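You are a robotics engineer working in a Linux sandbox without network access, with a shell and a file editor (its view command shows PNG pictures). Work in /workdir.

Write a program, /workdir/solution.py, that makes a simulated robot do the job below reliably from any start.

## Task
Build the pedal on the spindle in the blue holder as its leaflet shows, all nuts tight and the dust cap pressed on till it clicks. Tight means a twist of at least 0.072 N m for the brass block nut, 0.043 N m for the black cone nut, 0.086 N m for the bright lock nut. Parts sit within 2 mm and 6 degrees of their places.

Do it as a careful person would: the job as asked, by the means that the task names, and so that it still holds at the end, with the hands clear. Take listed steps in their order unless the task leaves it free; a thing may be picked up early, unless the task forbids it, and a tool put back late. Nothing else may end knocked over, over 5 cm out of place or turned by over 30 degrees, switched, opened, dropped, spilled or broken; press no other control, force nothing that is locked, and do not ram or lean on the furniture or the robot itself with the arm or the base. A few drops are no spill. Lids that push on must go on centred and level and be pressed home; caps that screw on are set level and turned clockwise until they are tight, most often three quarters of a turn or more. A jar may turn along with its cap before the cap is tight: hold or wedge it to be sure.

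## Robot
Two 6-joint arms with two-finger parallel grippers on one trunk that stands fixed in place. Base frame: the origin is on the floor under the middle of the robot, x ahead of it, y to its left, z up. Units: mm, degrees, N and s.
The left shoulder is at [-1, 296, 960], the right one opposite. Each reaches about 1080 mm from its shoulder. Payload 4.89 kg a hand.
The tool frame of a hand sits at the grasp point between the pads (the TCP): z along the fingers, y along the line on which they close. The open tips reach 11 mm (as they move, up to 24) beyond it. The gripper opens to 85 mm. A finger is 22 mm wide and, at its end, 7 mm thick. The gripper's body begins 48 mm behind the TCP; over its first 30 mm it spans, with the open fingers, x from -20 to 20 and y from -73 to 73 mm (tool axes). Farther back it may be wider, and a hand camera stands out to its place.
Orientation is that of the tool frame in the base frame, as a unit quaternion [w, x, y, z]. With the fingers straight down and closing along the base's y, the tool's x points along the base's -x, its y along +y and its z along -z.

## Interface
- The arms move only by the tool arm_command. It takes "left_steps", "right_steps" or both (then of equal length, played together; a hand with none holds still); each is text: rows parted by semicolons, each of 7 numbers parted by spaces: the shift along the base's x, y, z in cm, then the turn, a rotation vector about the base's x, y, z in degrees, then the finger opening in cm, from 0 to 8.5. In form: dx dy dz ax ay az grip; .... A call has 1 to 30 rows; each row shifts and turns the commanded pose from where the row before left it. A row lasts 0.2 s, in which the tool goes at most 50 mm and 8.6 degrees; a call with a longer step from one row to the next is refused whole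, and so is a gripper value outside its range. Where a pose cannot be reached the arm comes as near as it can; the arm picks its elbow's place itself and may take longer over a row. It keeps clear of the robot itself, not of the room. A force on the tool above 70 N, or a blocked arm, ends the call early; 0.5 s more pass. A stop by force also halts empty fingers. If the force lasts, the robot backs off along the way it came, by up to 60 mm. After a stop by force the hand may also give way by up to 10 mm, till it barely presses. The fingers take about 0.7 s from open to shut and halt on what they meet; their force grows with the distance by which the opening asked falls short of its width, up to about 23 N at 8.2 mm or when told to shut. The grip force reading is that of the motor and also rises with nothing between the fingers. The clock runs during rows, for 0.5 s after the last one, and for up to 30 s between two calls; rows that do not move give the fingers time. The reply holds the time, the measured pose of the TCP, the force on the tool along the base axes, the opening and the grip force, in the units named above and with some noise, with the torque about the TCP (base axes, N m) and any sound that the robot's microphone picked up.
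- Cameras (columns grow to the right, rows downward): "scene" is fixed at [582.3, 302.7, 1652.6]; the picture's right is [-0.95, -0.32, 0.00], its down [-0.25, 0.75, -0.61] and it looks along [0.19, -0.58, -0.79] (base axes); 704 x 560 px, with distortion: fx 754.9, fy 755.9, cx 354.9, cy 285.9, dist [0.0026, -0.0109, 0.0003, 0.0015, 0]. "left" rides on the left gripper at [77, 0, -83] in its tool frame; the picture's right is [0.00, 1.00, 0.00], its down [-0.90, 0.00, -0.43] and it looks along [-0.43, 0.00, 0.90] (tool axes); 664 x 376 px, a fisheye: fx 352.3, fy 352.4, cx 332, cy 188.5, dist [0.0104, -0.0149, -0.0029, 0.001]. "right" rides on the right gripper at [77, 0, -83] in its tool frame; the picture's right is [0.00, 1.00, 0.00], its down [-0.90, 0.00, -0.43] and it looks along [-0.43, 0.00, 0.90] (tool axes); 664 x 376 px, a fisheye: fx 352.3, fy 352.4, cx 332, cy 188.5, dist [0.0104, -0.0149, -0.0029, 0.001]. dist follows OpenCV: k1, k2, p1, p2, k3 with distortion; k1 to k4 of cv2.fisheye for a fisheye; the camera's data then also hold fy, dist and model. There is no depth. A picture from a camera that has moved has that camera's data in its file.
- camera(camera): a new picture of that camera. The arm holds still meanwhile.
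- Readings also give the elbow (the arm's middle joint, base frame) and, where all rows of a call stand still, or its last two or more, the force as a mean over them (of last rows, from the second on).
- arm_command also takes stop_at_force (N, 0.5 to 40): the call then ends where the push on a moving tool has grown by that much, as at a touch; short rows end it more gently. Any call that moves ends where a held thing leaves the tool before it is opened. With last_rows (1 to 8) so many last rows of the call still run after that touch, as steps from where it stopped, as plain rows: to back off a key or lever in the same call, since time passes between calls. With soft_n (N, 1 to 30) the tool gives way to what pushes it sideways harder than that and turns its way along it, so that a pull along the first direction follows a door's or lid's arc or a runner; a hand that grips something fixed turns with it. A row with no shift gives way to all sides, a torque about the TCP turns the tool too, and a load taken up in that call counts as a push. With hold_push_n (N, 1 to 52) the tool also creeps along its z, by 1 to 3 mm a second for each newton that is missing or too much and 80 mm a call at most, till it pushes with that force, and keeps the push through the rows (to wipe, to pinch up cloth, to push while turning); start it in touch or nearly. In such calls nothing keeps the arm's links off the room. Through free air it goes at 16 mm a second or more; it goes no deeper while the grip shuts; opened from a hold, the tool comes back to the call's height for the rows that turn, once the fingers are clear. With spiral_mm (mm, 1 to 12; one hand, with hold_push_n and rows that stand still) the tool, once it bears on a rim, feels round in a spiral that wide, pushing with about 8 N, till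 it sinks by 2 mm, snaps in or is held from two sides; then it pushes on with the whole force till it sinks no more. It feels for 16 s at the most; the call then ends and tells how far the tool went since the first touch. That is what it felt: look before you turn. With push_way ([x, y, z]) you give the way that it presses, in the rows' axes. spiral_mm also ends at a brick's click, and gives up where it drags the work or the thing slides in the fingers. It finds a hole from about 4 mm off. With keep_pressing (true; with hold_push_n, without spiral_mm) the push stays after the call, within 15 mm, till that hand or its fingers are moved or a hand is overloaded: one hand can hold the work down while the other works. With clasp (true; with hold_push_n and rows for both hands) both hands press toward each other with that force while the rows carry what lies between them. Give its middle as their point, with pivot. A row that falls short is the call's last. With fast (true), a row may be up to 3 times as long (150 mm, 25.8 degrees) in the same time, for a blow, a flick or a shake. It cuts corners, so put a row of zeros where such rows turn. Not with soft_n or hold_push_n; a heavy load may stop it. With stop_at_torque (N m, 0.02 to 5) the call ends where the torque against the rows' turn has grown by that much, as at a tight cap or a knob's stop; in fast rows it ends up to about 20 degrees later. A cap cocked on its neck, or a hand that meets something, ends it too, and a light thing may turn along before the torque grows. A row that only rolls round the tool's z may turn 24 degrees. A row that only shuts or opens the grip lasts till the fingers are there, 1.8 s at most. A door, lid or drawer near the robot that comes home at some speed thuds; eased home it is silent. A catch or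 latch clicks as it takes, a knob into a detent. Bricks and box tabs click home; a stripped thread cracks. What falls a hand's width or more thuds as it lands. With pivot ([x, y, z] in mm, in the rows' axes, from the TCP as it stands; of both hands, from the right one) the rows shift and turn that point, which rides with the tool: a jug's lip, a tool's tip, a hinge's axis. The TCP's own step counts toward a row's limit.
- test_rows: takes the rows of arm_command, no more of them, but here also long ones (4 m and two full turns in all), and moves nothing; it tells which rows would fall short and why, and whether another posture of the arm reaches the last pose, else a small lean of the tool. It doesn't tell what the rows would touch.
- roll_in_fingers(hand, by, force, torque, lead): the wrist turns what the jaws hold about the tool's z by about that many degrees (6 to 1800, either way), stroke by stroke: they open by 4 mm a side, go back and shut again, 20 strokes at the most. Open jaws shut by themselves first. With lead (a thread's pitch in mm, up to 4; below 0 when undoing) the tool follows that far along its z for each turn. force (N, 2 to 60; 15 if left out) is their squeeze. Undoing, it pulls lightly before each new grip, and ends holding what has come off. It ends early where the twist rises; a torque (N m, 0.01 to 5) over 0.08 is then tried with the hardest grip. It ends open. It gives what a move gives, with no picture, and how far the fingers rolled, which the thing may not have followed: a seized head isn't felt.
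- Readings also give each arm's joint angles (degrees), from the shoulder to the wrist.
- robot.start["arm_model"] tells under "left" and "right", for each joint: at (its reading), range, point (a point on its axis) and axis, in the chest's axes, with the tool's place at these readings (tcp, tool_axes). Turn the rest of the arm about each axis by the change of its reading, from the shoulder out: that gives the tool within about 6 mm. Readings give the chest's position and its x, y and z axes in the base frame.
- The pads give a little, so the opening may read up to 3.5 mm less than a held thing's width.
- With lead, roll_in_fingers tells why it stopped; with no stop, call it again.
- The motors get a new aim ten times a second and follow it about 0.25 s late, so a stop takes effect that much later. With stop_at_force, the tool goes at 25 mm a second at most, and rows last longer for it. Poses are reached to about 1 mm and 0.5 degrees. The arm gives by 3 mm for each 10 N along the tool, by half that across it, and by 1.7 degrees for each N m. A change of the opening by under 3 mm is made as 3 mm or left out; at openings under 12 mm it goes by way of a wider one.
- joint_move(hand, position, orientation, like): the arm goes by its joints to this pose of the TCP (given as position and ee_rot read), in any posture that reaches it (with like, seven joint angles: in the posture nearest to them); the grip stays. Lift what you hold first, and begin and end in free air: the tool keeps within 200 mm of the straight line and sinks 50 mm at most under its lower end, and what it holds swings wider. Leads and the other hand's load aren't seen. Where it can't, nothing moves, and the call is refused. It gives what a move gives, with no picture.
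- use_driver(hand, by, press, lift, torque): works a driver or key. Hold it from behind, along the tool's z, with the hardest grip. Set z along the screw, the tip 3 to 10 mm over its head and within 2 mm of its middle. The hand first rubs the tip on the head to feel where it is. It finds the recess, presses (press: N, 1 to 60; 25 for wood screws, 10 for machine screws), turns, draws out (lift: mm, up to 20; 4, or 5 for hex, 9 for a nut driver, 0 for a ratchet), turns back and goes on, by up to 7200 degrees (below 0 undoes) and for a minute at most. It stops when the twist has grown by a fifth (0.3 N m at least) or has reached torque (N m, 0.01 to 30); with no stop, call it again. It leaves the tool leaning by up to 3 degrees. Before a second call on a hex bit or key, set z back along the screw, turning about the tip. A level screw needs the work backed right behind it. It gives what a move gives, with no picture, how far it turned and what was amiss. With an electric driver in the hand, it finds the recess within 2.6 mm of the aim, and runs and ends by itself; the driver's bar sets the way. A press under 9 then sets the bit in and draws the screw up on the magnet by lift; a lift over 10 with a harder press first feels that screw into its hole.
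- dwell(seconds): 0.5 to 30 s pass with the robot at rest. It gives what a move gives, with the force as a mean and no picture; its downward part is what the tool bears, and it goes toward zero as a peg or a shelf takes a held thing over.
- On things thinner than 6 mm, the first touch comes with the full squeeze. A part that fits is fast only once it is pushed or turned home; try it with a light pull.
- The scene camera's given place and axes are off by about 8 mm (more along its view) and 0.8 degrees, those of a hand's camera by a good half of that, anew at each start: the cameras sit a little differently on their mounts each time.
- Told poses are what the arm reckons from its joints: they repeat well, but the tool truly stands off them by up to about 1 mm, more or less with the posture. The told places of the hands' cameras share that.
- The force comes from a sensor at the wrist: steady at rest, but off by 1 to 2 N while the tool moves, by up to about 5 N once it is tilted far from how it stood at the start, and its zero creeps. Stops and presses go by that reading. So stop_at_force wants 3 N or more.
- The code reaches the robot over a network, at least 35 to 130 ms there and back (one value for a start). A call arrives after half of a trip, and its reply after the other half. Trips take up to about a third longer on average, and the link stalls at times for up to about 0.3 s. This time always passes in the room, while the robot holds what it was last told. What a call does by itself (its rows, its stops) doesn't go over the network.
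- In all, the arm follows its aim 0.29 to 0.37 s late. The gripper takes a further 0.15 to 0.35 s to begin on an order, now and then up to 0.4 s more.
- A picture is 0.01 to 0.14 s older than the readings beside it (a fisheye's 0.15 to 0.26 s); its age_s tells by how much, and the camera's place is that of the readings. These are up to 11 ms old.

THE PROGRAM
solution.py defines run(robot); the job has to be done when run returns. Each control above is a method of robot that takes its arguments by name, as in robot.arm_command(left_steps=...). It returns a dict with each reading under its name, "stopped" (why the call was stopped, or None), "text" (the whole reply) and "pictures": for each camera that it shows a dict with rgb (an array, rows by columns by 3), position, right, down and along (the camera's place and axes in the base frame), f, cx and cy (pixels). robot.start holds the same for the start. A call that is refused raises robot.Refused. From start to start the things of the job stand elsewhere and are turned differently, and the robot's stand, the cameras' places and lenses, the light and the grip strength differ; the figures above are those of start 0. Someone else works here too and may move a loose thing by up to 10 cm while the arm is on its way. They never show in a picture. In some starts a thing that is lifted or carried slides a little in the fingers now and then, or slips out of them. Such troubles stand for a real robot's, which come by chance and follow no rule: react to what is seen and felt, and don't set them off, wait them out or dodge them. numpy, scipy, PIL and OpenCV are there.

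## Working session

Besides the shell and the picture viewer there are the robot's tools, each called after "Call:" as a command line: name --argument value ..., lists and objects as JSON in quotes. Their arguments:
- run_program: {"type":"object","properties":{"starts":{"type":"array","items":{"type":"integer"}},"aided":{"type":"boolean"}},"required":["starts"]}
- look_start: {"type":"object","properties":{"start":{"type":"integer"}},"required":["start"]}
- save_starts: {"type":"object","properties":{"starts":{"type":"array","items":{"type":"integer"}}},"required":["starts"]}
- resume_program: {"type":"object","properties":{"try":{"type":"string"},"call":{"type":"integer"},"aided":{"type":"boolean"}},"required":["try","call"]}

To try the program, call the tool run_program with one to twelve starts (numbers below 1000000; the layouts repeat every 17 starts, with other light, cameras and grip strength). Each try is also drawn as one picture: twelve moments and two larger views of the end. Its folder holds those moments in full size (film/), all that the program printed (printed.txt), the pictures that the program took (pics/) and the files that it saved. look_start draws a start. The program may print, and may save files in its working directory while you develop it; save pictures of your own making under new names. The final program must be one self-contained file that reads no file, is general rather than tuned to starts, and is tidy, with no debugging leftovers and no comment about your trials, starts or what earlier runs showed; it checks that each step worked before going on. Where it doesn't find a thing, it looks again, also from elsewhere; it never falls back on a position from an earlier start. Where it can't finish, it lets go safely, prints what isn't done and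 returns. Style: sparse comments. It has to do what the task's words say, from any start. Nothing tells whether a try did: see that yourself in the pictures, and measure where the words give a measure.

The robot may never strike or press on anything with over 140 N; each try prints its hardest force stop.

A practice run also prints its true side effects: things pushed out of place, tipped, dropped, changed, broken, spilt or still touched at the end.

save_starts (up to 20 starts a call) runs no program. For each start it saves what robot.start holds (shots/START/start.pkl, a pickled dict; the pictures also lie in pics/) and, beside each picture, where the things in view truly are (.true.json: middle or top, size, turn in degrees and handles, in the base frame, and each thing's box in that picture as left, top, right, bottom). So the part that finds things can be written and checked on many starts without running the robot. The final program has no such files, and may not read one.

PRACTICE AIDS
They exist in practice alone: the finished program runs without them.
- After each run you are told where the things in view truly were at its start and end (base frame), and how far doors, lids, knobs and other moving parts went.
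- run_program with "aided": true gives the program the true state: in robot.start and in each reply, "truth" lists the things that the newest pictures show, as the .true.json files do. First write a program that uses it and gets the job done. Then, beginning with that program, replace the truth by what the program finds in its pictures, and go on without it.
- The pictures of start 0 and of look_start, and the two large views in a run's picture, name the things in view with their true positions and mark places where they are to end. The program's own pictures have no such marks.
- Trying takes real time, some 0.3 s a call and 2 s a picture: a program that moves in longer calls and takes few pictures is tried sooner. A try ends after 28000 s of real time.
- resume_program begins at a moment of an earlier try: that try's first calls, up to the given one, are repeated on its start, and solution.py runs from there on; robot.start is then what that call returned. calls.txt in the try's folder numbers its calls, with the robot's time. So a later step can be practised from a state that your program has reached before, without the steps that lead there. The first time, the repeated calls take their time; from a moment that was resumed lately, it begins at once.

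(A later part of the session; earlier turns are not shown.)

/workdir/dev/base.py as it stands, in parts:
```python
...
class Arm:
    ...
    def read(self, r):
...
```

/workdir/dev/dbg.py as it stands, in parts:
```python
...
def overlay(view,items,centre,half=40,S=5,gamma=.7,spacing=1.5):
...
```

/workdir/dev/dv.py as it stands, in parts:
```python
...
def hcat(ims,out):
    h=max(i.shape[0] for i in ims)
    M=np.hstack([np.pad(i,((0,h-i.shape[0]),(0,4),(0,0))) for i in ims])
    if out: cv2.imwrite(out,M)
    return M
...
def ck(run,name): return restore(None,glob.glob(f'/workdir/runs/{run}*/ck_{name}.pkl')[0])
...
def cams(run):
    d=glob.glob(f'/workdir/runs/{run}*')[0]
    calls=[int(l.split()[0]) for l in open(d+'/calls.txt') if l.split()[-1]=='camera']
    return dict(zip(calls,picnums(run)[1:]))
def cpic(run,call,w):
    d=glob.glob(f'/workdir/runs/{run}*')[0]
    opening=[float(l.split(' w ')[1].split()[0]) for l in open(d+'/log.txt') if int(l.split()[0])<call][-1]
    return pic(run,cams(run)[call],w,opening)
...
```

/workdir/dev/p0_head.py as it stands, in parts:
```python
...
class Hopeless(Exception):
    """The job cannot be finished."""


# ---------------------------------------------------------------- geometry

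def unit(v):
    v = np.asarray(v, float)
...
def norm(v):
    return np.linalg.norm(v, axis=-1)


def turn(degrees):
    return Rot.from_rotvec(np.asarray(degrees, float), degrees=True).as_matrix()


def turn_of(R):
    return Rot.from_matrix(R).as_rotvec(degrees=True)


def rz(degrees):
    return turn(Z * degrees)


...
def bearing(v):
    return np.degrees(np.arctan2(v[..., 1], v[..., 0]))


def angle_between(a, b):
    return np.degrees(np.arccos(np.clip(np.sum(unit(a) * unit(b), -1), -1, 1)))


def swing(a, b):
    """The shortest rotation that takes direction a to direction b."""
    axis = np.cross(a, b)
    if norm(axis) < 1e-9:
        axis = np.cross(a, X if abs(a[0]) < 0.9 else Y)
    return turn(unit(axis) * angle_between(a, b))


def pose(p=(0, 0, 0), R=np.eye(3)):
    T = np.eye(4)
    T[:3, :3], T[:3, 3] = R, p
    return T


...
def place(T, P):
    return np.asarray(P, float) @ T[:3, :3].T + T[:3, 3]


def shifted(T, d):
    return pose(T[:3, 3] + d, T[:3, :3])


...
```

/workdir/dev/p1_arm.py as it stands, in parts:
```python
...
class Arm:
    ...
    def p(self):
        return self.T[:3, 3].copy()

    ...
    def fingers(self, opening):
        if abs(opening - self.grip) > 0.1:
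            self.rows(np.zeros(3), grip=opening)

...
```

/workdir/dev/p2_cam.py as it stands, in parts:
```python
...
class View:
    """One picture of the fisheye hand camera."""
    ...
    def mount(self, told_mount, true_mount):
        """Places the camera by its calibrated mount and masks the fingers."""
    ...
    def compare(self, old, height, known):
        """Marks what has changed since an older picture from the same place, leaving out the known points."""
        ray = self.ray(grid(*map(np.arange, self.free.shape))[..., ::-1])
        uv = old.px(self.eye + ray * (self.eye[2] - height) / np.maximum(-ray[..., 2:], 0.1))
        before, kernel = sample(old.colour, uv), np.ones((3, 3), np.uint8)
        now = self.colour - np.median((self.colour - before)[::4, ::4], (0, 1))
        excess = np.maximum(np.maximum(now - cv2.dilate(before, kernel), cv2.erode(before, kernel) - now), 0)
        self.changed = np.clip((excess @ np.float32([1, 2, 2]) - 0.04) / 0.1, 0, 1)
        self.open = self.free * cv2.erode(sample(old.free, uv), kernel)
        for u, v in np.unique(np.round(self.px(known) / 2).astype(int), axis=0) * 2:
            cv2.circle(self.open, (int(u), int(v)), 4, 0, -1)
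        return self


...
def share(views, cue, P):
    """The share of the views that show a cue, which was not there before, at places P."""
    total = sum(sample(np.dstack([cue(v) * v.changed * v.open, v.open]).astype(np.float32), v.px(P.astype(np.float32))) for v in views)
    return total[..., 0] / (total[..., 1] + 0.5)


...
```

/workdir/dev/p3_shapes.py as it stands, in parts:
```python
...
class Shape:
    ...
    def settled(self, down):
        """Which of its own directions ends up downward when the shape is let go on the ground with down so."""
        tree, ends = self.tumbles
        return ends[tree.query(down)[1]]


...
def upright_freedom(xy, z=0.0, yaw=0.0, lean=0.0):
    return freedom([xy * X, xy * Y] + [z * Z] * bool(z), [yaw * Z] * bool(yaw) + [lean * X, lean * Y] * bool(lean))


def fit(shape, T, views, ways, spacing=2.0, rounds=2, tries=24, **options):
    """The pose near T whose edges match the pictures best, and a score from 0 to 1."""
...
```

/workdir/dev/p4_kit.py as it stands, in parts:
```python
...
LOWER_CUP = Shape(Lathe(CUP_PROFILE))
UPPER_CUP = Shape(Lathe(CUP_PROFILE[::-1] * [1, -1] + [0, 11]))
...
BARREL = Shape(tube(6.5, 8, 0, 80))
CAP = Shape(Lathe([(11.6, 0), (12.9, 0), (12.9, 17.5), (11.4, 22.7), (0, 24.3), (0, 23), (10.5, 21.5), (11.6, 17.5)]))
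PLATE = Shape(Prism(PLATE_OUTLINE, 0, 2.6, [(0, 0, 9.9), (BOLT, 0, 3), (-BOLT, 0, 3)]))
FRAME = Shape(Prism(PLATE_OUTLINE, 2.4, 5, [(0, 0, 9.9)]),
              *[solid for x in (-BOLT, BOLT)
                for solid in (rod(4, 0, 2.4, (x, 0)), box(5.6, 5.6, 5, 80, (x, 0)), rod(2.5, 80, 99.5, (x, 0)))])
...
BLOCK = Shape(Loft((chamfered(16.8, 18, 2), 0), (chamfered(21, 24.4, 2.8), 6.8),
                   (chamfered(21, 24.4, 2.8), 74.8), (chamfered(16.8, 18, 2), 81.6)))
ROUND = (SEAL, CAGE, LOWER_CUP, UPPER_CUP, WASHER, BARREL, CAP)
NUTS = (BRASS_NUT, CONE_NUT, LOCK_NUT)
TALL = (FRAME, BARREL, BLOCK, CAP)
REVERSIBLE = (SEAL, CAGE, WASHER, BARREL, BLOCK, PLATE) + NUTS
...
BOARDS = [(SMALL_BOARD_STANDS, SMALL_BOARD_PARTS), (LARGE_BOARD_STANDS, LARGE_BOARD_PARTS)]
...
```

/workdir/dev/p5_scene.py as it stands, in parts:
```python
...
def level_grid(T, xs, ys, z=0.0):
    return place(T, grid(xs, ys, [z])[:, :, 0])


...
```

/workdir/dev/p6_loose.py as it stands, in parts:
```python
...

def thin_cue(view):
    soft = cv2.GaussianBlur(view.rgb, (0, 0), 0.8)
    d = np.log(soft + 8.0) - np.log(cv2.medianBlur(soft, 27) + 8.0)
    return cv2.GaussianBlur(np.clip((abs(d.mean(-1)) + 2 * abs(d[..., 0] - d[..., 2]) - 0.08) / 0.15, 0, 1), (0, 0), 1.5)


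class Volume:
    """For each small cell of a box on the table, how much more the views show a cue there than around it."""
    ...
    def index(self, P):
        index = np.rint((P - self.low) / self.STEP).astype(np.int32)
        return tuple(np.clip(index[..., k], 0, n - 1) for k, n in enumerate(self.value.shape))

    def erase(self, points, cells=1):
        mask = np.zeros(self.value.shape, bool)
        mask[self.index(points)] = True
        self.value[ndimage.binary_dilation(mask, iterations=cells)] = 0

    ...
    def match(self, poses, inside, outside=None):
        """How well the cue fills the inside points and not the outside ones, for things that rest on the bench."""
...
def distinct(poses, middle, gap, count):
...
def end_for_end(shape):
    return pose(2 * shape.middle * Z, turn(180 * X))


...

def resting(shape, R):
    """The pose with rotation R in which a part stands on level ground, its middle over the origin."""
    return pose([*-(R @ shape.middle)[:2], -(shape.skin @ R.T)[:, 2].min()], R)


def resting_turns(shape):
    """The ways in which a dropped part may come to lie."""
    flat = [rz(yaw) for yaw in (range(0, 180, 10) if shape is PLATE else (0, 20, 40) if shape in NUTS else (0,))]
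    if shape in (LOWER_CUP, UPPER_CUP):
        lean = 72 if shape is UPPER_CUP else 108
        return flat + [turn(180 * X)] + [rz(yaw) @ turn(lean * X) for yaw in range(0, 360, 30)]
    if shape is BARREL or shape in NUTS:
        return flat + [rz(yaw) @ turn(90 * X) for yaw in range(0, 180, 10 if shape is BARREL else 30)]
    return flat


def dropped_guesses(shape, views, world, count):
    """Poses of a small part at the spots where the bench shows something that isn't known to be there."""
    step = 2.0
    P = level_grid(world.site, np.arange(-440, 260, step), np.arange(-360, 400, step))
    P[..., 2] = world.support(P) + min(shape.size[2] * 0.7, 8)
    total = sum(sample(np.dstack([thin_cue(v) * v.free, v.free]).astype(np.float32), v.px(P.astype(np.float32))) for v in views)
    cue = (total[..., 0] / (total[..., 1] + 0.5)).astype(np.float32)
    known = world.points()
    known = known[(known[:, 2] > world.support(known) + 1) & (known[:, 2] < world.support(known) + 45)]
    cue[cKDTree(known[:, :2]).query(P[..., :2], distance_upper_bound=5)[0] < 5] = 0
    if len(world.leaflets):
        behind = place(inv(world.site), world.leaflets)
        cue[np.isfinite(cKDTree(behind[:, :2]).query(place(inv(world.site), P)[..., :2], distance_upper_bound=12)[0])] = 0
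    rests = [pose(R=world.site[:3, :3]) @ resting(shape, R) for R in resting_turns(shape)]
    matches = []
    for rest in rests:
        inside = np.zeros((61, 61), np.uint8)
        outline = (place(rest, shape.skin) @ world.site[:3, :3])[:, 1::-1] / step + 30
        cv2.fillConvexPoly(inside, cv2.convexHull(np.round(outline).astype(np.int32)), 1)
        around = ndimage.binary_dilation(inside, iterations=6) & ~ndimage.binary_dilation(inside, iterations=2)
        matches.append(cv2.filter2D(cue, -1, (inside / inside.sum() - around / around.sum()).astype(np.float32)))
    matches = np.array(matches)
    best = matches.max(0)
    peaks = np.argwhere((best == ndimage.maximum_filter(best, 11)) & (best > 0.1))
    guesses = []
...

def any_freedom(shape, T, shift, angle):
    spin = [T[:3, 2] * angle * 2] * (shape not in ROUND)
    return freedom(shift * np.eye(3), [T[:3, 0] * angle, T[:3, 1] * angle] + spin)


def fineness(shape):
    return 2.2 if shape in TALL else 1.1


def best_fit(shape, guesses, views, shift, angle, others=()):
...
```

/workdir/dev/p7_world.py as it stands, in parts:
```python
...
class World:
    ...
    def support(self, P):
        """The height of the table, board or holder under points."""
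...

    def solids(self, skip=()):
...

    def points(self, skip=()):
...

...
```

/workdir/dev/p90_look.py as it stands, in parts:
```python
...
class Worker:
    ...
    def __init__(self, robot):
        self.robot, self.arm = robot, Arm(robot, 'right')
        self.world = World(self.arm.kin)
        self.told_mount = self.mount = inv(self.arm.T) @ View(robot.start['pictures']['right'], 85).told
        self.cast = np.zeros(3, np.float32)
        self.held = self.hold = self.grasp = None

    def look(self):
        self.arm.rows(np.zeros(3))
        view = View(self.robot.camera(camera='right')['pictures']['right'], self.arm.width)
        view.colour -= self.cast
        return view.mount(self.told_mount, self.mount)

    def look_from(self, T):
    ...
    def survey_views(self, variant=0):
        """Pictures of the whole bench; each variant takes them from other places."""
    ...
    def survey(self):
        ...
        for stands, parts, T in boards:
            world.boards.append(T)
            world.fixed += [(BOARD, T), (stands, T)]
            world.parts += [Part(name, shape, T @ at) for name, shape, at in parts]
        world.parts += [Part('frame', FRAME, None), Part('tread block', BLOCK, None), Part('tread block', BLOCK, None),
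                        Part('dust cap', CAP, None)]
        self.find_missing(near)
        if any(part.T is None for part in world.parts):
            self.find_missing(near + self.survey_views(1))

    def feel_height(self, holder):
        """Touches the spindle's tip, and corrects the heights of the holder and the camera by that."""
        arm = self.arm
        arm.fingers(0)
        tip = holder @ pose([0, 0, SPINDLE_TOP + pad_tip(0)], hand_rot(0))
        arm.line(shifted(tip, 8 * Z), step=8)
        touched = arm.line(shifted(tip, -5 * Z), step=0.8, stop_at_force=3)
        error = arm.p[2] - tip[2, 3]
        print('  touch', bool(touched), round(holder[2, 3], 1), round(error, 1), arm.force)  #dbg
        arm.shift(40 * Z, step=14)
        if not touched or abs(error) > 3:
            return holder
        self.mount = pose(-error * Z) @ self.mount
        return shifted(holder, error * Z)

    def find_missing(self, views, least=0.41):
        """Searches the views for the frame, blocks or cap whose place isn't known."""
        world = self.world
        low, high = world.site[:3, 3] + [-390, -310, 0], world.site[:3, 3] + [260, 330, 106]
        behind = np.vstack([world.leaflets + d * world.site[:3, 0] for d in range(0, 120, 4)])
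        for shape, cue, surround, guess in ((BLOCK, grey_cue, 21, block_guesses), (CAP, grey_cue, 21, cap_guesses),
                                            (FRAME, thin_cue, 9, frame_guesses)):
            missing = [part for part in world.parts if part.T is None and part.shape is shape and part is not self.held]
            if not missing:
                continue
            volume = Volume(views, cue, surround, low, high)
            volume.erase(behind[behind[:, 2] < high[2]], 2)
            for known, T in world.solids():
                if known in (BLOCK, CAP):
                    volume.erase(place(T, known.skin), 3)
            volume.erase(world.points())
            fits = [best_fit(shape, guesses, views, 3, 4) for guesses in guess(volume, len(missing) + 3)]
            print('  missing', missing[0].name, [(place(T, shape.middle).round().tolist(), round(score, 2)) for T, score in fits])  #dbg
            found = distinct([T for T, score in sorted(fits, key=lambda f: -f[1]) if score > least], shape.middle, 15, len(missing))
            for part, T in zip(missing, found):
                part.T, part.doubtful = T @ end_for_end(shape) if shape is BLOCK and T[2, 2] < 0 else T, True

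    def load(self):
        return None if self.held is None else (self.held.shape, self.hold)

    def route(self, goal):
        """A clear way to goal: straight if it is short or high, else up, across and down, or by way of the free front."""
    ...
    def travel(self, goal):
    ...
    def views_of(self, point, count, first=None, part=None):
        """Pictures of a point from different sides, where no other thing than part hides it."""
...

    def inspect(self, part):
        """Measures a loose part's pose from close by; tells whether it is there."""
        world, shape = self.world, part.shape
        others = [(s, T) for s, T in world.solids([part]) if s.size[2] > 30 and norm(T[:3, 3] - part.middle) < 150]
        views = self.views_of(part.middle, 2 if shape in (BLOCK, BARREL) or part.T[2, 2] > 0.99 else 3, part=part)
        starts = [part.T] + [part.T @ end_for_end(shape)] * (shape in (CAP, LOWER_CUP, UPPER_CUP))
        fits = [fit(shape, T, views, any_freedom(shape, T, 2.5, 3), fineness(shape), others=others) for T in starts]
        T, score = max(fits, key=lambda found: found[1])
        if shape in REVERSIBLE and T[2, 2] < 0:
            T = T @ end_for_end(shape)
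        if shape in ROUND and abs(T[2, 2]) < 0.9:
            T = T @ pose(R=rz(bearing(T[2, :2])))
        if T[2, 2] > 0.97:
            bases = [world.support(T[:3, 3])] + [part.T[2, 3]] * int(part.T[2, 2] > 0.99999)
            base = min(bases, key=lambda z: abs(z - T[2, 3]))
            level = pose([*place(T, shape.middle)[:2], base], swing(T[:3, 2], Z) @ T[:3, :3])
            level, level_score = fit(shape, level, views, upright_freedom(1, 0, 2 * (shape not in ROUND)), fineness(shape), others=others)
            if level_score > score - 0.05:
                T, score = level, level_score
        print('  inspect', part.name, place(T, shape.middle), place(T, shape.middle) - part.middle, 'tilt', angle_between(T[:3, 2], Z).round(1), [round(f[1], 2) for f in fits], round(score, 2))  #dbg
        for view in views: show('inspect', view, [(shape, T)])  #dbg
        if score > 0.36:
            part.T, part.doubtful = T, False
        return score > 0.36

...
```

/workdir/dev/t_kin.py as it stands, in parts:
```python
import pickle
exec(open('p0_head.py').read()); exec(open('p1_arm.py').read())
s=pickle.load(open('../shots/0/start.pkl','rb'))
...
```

```bash
cd /workdir/dev; python - <<'E'
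def sub(fn,a,b,count=1):
    s=open(fn).read(); assert a in s,(fn,a); open(fn,'w').write(s.replace(a,b,count))
def between(fn,a,b,new):
    s=open(fn).read(); i=s.index(a); j=s.index(b,i) if b else len(s); open(fn,'w').write(s[:i]+new+s[j:])
between('p6_loose.py','def resting(shape, R):','def any_freedom','''def resting(shape, R):
    """The pose with rotation R in which a part stands on level ground, its middle over the origin."""
    return pose([*-(R @ shape.middle)[:2], -(shape.rim @ R.T)[:, 2].min()], R)


def resting_turns(shape):
    """The ways in which a dropped part may come to lie."""
    flat = [rz(yaw) for yaw in (range(0, 180, 10) if shape is PLATE else (0, 20, 40) if shape in NUTS else (0,))]
    if shape in (LOWER_CUP, UPPER_CUP, CAP):
        return flat + [turn(180 * X)] + [rz(yaw) @ swing(shape.settled(Y), -Z) for yaw in range(0, 360, 30)]
    if shape is BARREL or shape in NUTS:
        return flat + [rz(yaw) @ turn(90 * X) for yaw in range(0, 180, 10 if shape is BARREL else 30)]
    return flat


def tipped_turns(shape):
    """The ways in which a small part may lean on the edge of something."""
    return [turn(28 * (rz(yaw) @ X)) @ R for R in resting_turns(shape)[:3] for yaw in range(0, 360, 60) if abs(R[2, 2]) > 0.99]


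def dropped_guesses(shape, views, world, count):
    """Poses of a small part at the spots where the bench has changed most in its outline, each lot with that match."""
    step = 2.0
    P = level_grid(world.site, np.arange(-440, 360, step), np.arange(-400, 500, step))
    P[..., 2] = world.support(P) + min(shape.size[2] * 0.7, 8)
    cue = share(views, lambda view: 1, P).astype(np.float32)
    rests = [pose(R=world.site[:3, :3]) @ resting(shape, R) for R in resting_turns(shape)]
    matches = []
    for rest in rests:
        inside = np.zeros((61, 61), np.uint8)
        outline = (place(rest, shape.rim) @ world.site[:3, :3])[:, 1::-1] / step + 30
        cv2.fillConvexPoly(inside, cv2.convexHull(np.round(outline).astype(np.int32)), 1)
        around = ndimage.binary_dilation(inside, iterations=6) & ~ndimage.binary_dilation(inside, iterations=2)
        matches.append(cv2.filter2D(cue, -1, (inside / inside.sum() - around / around.sum()).astype(np.float32)))
    matches = np.array(matches)
    best = matches.max(0)
    peaks = np.argwhere((best == ndimage.maximum_filter(best, 11)) & (best > 0.06))
    guesses = []
    for i, j in sorted(peaks, key=lambda peak: -best[tuple(peak)])[:count]:
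        likely = np.argsort(-matches[:, i, j])[:3 if shape in (PLATE, BARREL) else None]
        guesses.append((best[i, j], [shifted(rests[k], [*P[i, j, :2], world.support(P[i, j])]) for k in likely]))
    return guesses


''')
sub('p90_look.py','''        self.held = self.hold = self.grasp = None
''','''        self.held = self.hold = self.grasp = None
        self.first_pictures, self.first_places = [], []
''')
sub('p90_look.py','''        view = View(self.robot.camera(camera='right')['pictures']['right'], self.arm.width)
        view.colour -= self.cast
        return view.mount(self.told_mount, self.mount)
''','''        return self.view_of(self.robot.camera(camera='right')['pictures']['right'], self.arm.width)

    def view_of(self, picture, opening):
        return View(picture, opening, self.cast).mount(self.told_mount, self.mount)
''')
sub('p90_look.py','''            self.find_missing(near + self.survey_views(1))
''','''            self.find_missing(near + self.survey_views(1))
        self.first_pictures = [view.picture for view in views[:3] + near]
        self.first_places = [(part, part.T) for part in world.parts if part.T is not None]

    def revisit(self):
        """The survey's pictures taken anew, with what has changed in them apart from the parts whose places are known."""
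        world, views = self.world, []
        places = self.first_places + [(part, part.T) for part in world.parts if part.T is not None]
        known = np.vstack([place(T, part.shape.skin) for part, T in places if part.T is not None or part.shape not in TALL])
        self.arm.fingers(85)
        for picture in self.first_pictures:
            old = self.view_of(picture, 85)
            if self.route(old.tool):
                self.travel(old.tool)
                views.append(self.look().compare(old, world.table + 8, known))
        return views
''')
between('p90_look.py','    def find_missing(','    def load(self)','''    def find_missing(self, views, least=0.41):
        """Searches the views for the frame, blocks or cap whose place isn't known."""
        world, compared = self.world, np.ndim(views[0].changed) > 0
        low, high = world.site[:3, 3] + [-390, -310, 0], world.site[:3, 3] + ([360, 440, 106] if compared else [260, 330, 106])
        behind = np.vstack([world.leaflets + d * world.site[:3, 0] for d in range(0, 120, 4)])
        for shape, cue, surround, guess in ((BLOCK, grey_cue, 21, block_guesses), (CAP, grey_cue, 21, cap_guesses),
                                            (FRAME, thin_cue, 9, frame_guesses)):
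            missing = [part for part in world.parts if part.T is None and part.shape is shape and part is not self.held]
            if not missing:
                continue
            volume = Volume(views, cue, surround, low, high)
            if not compared:
                volume.erase(behind[behind[:, 2] < high[2]], 2)
            for known, T in world.solids():
                if known in (BLOCK, CAP):
                    volume.erase(place(T, known.skin), 3)
            volume.erase(world.points())
            fits = [best_fit(shape, guesses, views, 3, 4) for guesses in guess(volume, len(missing) + 3)]
            print('  missing', missing[0].name, [(place(T, shape.middle).round().tolist(), round(score, 2)) for T, score in fits])  #dbg
            found = distinct([T for T, score in sorted(fits, key=lambda f: -f[1]) if score > least], shape.middle, 15, len(missing))
            for part, T in zip(missing, found):
                part.T, part.doubtful = T @ end_for_end(shape) if shape is BLOCK and T[2, 2] < 0 else T, True

''')
between('p90_look.py','    def inspect(self, part):',None,'''    def measure(self, part, views):
        """The pose near its last one that suits a loose part best in close views, and how well."""
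        world, shape = self.world, part.shape
        others = [(s, T) for s, T in world.solids([part]) if s.size[2] > 30 and norm(T[:3, 3] - part.middle) < 150]
        starts = [part.T] + [part.T @ end_for_end(shape)] * (shape in (CAP, LOWER_CUP, UPPER_CUP))
        fits = [fit(shape, T, views, any_freedom(shape, T, 2.5, 3), fineness(shape), others=others) for T in starts]
        if max(shape.size) < 30 and max(score for _, score in fits) < 0.6:
            starts = [pose(part.middle, R) @ pose(-shape.middle) for R in resting_turns(shape) + tipped_turns(shape)]
            fits.append(best_fit(shape, starts, views, 3, 7, others))
        T, score = max(fits, key=lambda found: found[1])
        if shape in REVERSIBLE and T[2, 2] < 0:
            T = T @ end_for_end(shape)
        if shape in ROUND and abs(T[2, 2]) < 0.97:
            T = T @ pose(R=rz(bearing(T[2, :2])))
        if T[2, 2] > 0.97:
            bases = [world.support(T[:3, 3])] + [part.T[2, 3]] * int(part.T[2, 2] > 0.99999)
            base = min(bases, key=lambda z: abs(z - T[2, 3]))
            level = pose([*place(T, shape.middle)[:2], base], swing(T[:3, 2], Z) @ T[:3, :3])
            level, level_score = fit(shape, level, views, upright_freedom(1, 0, 2 * (shape not in ROUND)), fineness(shape), others=others)
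            if level_score > score - 0.05:
                T, score = level, level_score
        print('  inspect', part.name, place(T, shape.middle), place(T, shape.middle) - part.middle, 'tilt', angle_between(T[:3, 2], Z).round(1), [round(f[1], 2) for f in fits], round(score, 2))  #dbg
        for view in views: show('inspect', view, [(shape, T)])  #dbg
        return T, score

    def inspect(self, part, least=0.36):
        """Measures a loose part's pose from close by; tells whether it is there."""
        count = 2 if part.shape in (BLOCK, BARREL) or part.shape in TALL and part.T[2, 2] > 0.99 else 3
        T, score = self.measure(part, self.views_of(part.middle, count, part=part))
        if score > least:
            part.T, part.doubtful = T, False
        return score > least

    def locate(self, part):
        """Makes sure where a loose part is: from close by where it was last, else by searching the bench."""
        world, last = self.world, part.T
        if last is not None and self.inspect(part, 0.36 if part.shape in TALL else 0.42):
            return
        for attempt in range(3):
            part.T = None
            views = self.revisit() if attempt < 2 or part.shape not in (FRAME, BLOCK, CAP) else self.survey_views(1) + self.survey_views(2)
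            for other in world.parts:
                if other.T is not None and not other.fitted and other.shape in (FRAME, BLOCK, CAP):
                    if best_fit(other.shape, [other.T], views, 1.5, 2)[1] < 0.3:
                        other.T = None
            self.find_missing(views, 0.41 - 0.04 * attempt)
            if part.shape in (FRAME, BLOCK, CAP):
                guesses = [] if part.T is None else [part.T]
            else:
                found = [(match, *best_fit(part.shape, poses, views, 2, 3)) for match, poses in dropped_guesses(part.shape, views, world, 5)]
                print('  dropped', [(round(match, 2), place(T, part.shape.middle).round().tolist(), round(score, 2)) for match, T, score in found])  #dbg
                guesses = [T for match, T, score in sorted(found, key=lambda f: -f[0] - f[2]) if match + score > 0.55 - 0.12 * attempt][:3]
            for part.T in guesses + [last] * (last is not None):
                if self.inspect(part, 0.34 - 0.03 * attempt):
                    return
        part.T = None
        raise Lost('the %s was not found' % part.name)
''')
sub('p0_head.py','''    """The job cannot be finished."""
''','''    """The job cannot be finished."""


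class Lost(Hopeless):
    """A part is nowhere to be seen on the bench."""
''')
E
cat > t_chg.py <<'E'
from dv import *
show=lambda *a,**k: None
def test(run,ckn,name,first,k=0):
    w=ck(run,ckn); world=w.world; C=list(cams(run))
    old=[cpic(run,c,w) for c in C[3:21]]
    new=[cpic(run,c,w) for c in C if c>=first][:18]
    w0=ck(run,'survey'); part=[p for p in world.parts if p.name==name and not p.fitted][k]; last=part.T; part.T=None
    places=[(q,p.T) for p,q in zip(w0.world.parts,world.parts)]+[(p,p.T) for p in world.parts if p.T is not None]
    known=np.vstack([place(T,p.shape.skin) for p,T in places if p.T is not None or p.shape not in TALL])
    views=[]; t0=time.time()
    for v in new:
        o=min(old,key=lambda o: norm(o.eye-v.eye)+5*norm(turn_of(o.T[:3,:3].T@v.T[:3,:3])))
        views.append(v.compare(o,world.table+8,known))
    print(run,[(norm(min(old,key=lambda o: norm(o.eye-v.eye)).eye-v.eye)).round(1) for v in new[:18:3]],time.time()-t0)
    P=level_grid(world.site,np.arange(-440,360,2),np.arange(-400,500,2)); P[...,2]=world.support(P)+5
    im=share(views,lambda v:1,P)[::-1,::-1]
    if part.shape in (FRAME,BLOCK,CAP): w.find_missing(views)
    else:
        print([(round(m,2),place(T,part.shape.middle).round().tolist(),round(s,2)) for m,poses in dropped_guesses(part.shape,views,world,5) for T,s in [best_fit(part.shape,poses,views,2,3)]])
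    v=views[7]; pv=np.dstack([v.changed*255,v.changed*255*v.open,v.open*60+v.changed*195*v.open]).astype(np.uint8)
    print(time.time()-t0)
    return np.vstack([np.dstack([(255*im**.7).astype(np.uint8)]*3),cv2.resize(pv,(450,255),interpolation=cv2.INTER_AREA)])
hcat([test('028_start22','plate','brass nut',414),test('028_start25','survey','tread block',86,0),test('028_start30','cone','washer',971)],'../pics/m.png')
E
python t_chg.py
```

```text
028_start22 [7.1, 5.9, 7.2, 5.8, 7.3, 6.9] 1.0788445472717285
[(0.69, [701.0, -95.0, 752.0], 0.21), (0.59, [566.0, -263.0, 745.0], 0.08), (0.57, [623.0, -212.0, 759.0], 0.18), (0.56, [674.0, -356.0, 766.0], 0.27), (0.55, [628.0, -269.0, 748.0], 0.09)]
2.4583637714385986
028_start25 [16.0, 16.3, 15.5, 14.6, 16.4, 16.6] 0.9193482398986816
  missing tread block [([1008.0, -135.0, 752.0], 0.56), ([973.0, -144.0, 762.0], 0.31), ([951.0, -159.0, 790.0], 0.23), ([1032.0, 43.0, 770.0], 0.27)]
4.799769878387451
028_start30 [3.9, 6.0, 5.9, 5.3, 6.3, 7.8] 0.9569301605224609
[(0.63, [459.0, -31.0, 744.0], 0.05), (0.62, [628.0, -173.0, 749.0], 0.15), (0.55, [694.0, -42.0, 756.0], 0.17), (0.49, [511.0, -176.0, 741.0], 0.03), (0.48, [621.0, -304.0, 765.0], 0.24)]
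1.5603611469268799
```

View /workdir/pics/m.png

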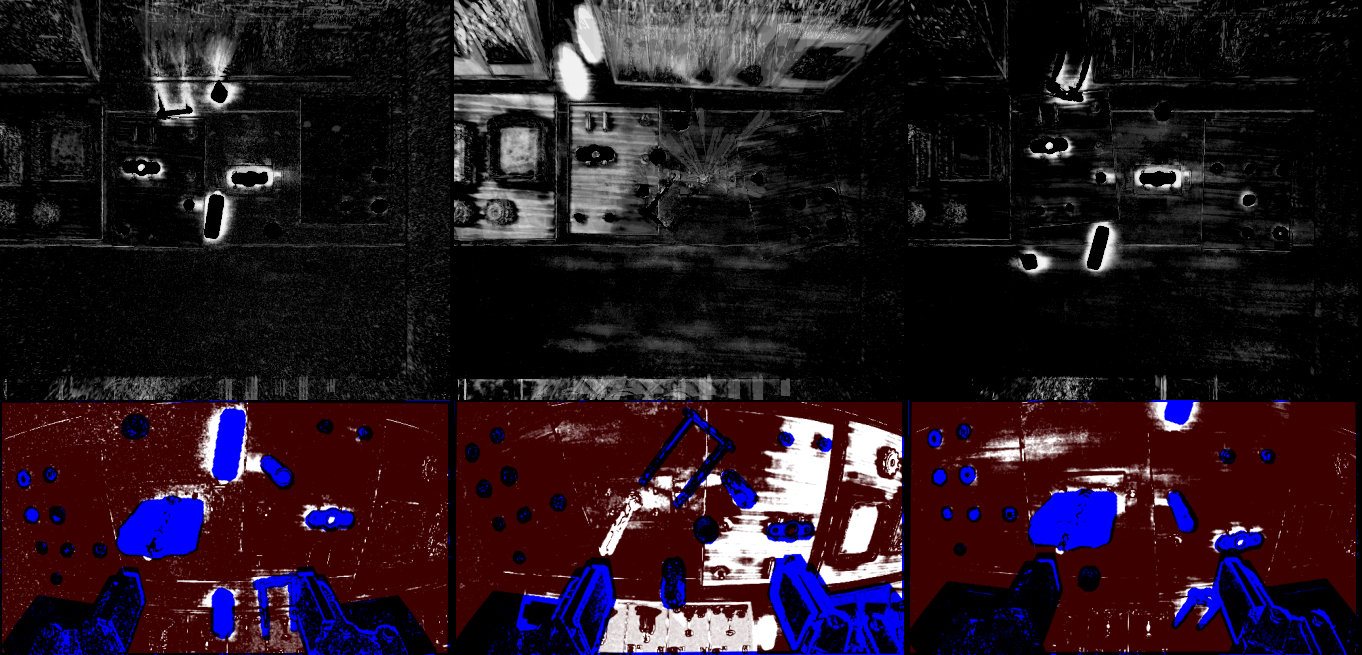

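```bash
cd /workdir/dev; cat > ed.py <<'E'
def sub(fn,a,b,count=1):
    s=open(fn).read(); assert a in s,(fn,a); open(fn,'w').write(s.replace(a,b,count))
def between(fn,a,b,new):
    s=open(fn).read(); i=s.index(a); j=s.index(b,i) if b else len(s); open(fn,'w').write(s[:i]+new+s[j:])
E
python - <<'E'
from ed import *
sub('p2_cam.py','''        excess = np.maximum(np.maximum(now - cv2.dilate(before, kernel), cv2.erode(before, kernel) - now), 0)
        self.changed = np.clip((excess @ np.float32([1, 2, 2]) - 0.04) / 0.1, 0, 1)
''','''        more, less = np.maximum(now - cv2.dilate(before, kernel), 0), np.maximum(cv2.erode(before, kernel) - now, 0)
        self.changed = np.clip((more @ np.float32([0.3, 2, 2]) + less @ np.float32([1, 2, 2]) - 0.04) / 0.1, 0, 1)
''')
sub('p6_loose.py','def thin_cue(view):','def thin_cue(view, size=27):')
sub('p6_loose.py','cv2.medianBlur(soft, 27)','cv2.medianBlur(soft, size)')
sub('p6_loose.py','share(views, lambda view: 1, P)','share(views, lambda view: thin_cue(view, 55), P)')
sub('p90_look.py','''        places = self.first_places + [(part, part.T) for part in world.parts if part.T is not None]
        known = np.vstack([place(T, part.shape.skin) for part, T in places if part.T is not None or part.shape not in TALL])
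''','''        stands = [(stands, T) for (stands, _), T in zip(BOARDS, world.boards)]
        known = np.vstack([place(T, shape.skin) for shape, T in stands + [(p.shape, p.T) for p in world.parts if p.T is not None]])
''')
sub('p90_look.py','''        self.first_places = [(part, part.T) for part in world.parts if part.T is not None]
''','')
sub('p90_look.py','self.first_pictures, self.first_places = [], []','self.first_pictures = []')
sub('t_chg.py','''    known=np.vstack([place(T,p.shape.skin) for p,T in places if p.T is not None or p.shape not in TALL])''','''    stands = [(stands, T) for (stands, _), T in zip(BOARDS, world.boards)]
    known = np.vstack([place(T, shape.skin) for shape, T in stands + [(p.shape, p.T) for p in world.parts if p.T is not None]])''')
sub('t_chg.py','share(views,lambda v:1,P)','share(views,lambda v:thin_cue(v,55),P)')
sub('t_chg.py',"return np.vstack([np.dstack([(255*im**.7).astype(np.uint8)]*3),cv2.resize(pv,(450,255),interpolation=cv2.INTER_AREA)])","return np.dstack([(255*im**.7).astype(np.uint8)]*3)")
E
python t_chg.py
```

```text
028_start22 [7.1, 5.9, 7.2, 5.8, 7.3, 6.9] 0.983661413192749
[(0.78, [645.0, -251.0, 745.0], 0.57), (0.52, [568.0, -226.0, 746.0], 0.23), (0.5, [674.0, -356.0, 766.0], 0.27), (0.5, [699.0, -333.0, 770.0], 0.25), (0.47, [668.0, -272.0, 764.0], 0.26)]
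3.2564079761505127
028_start25 [16.0, 16.3, 15.5, 14.6, 16.4, 16.6] 0.9672203063964844
  missing tread block [([1008.0, -135.0, 752.0], 0.56), ([973.0, -144.0, 762.0], 0.31), ([951.0, -159.0, 790.0], 0.23), ([1034.0, 42.0, 771.0], 0.31)]
5.408185958862305
028_start30 [3.9, 6.0, 5.9, 5.3, 6.3, 7.8] 0.8811867237091064
[(0.46, [621.0, -304.0, 765.0], 0.24), (0.43, [611.0, -280.0, 767.0], 0.15), (0.4, [645.0, -259.0, 763.0], 0.21), (0.36, [632.0, -224.0, 769.0], 0.17), (0.34, [648.0, -284.0, 765.0], 0.17)]
2.274535655975342
```

View /workdir/pics/m.png

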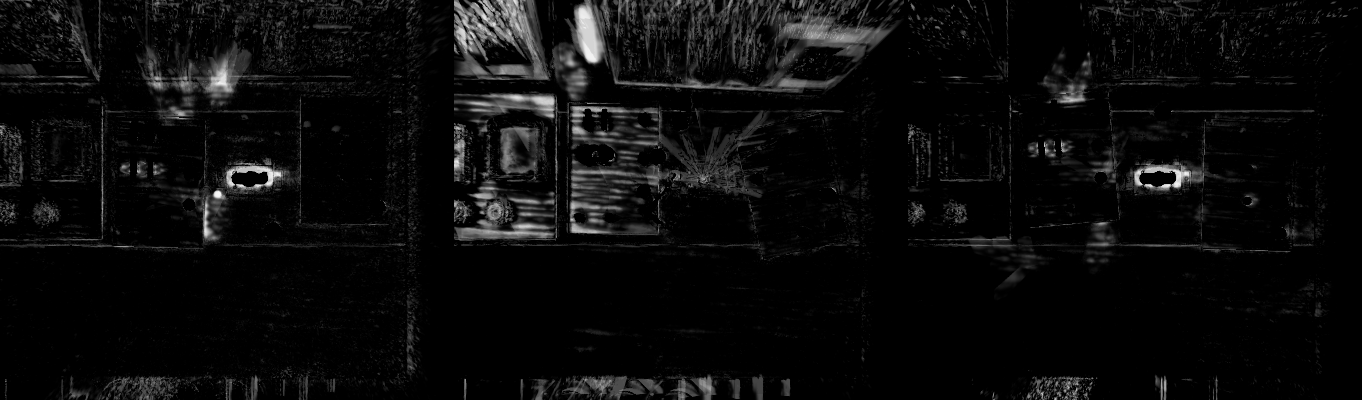

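```bash
cd /workdir/dev; python - <<'E'
from ed import *
sub('p6_loose.py','share(views, lambda view: thin_cue(view, 55), P)','share(views, lambda view: thin_cue(view, 55) * (view.colour[..., 1] > -0.12), P)')
E
cat > t_a.py <<'E'
from dv import *
ims=[]
def show(label,view,items,**k): ims.append(overlay(view,items,place(items[0][1],items[0][0].middle),35,4,gamma=1))
w=ck('028_start18','washer')
p=w.part('lock nut'); t0=time.time()
T,s=w.measure(p,[cpic('028_start18',c,w) for c in (768,774,777)]); print(time.time()-t0)
w=ck('028_start22','plate'); p=w.part('brass nut'); p.T=pose([646,-250,741])
C=[c for c in cams('028_start22') if c>414][18:21]
T,s=w.measure(p,[cpic('028_start22',c,w) for c in C])
hcat(ims,'../pics/m.png')
E
python t_a.py
```

```text
  inspect lock nut [ 647.56 -610.64  762.23] [-1.94  3.57  1.43] tilt 36.0 [0.34, 0.58] 0.58
0.4883420467376709
  inspect brass nut [ 644.8  -250.98  745.16] [-1.2  -0.98  0.16] tilt 88.0 [0.36, 0.62] 0.62Traceback (most recent call last):
  File "/workdir/dev/t_a.py", line 10, in <module>
    hcat(ims,'../pics/m.png')
    ~~~~^^^^^^^^^^^^^^^^^^^^^
  File "/workdir/dev/dv.py", line 59, in hcat
    h=max(i.shape[0] for i in ims)
ValueError: max() iterable argument is empty
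```

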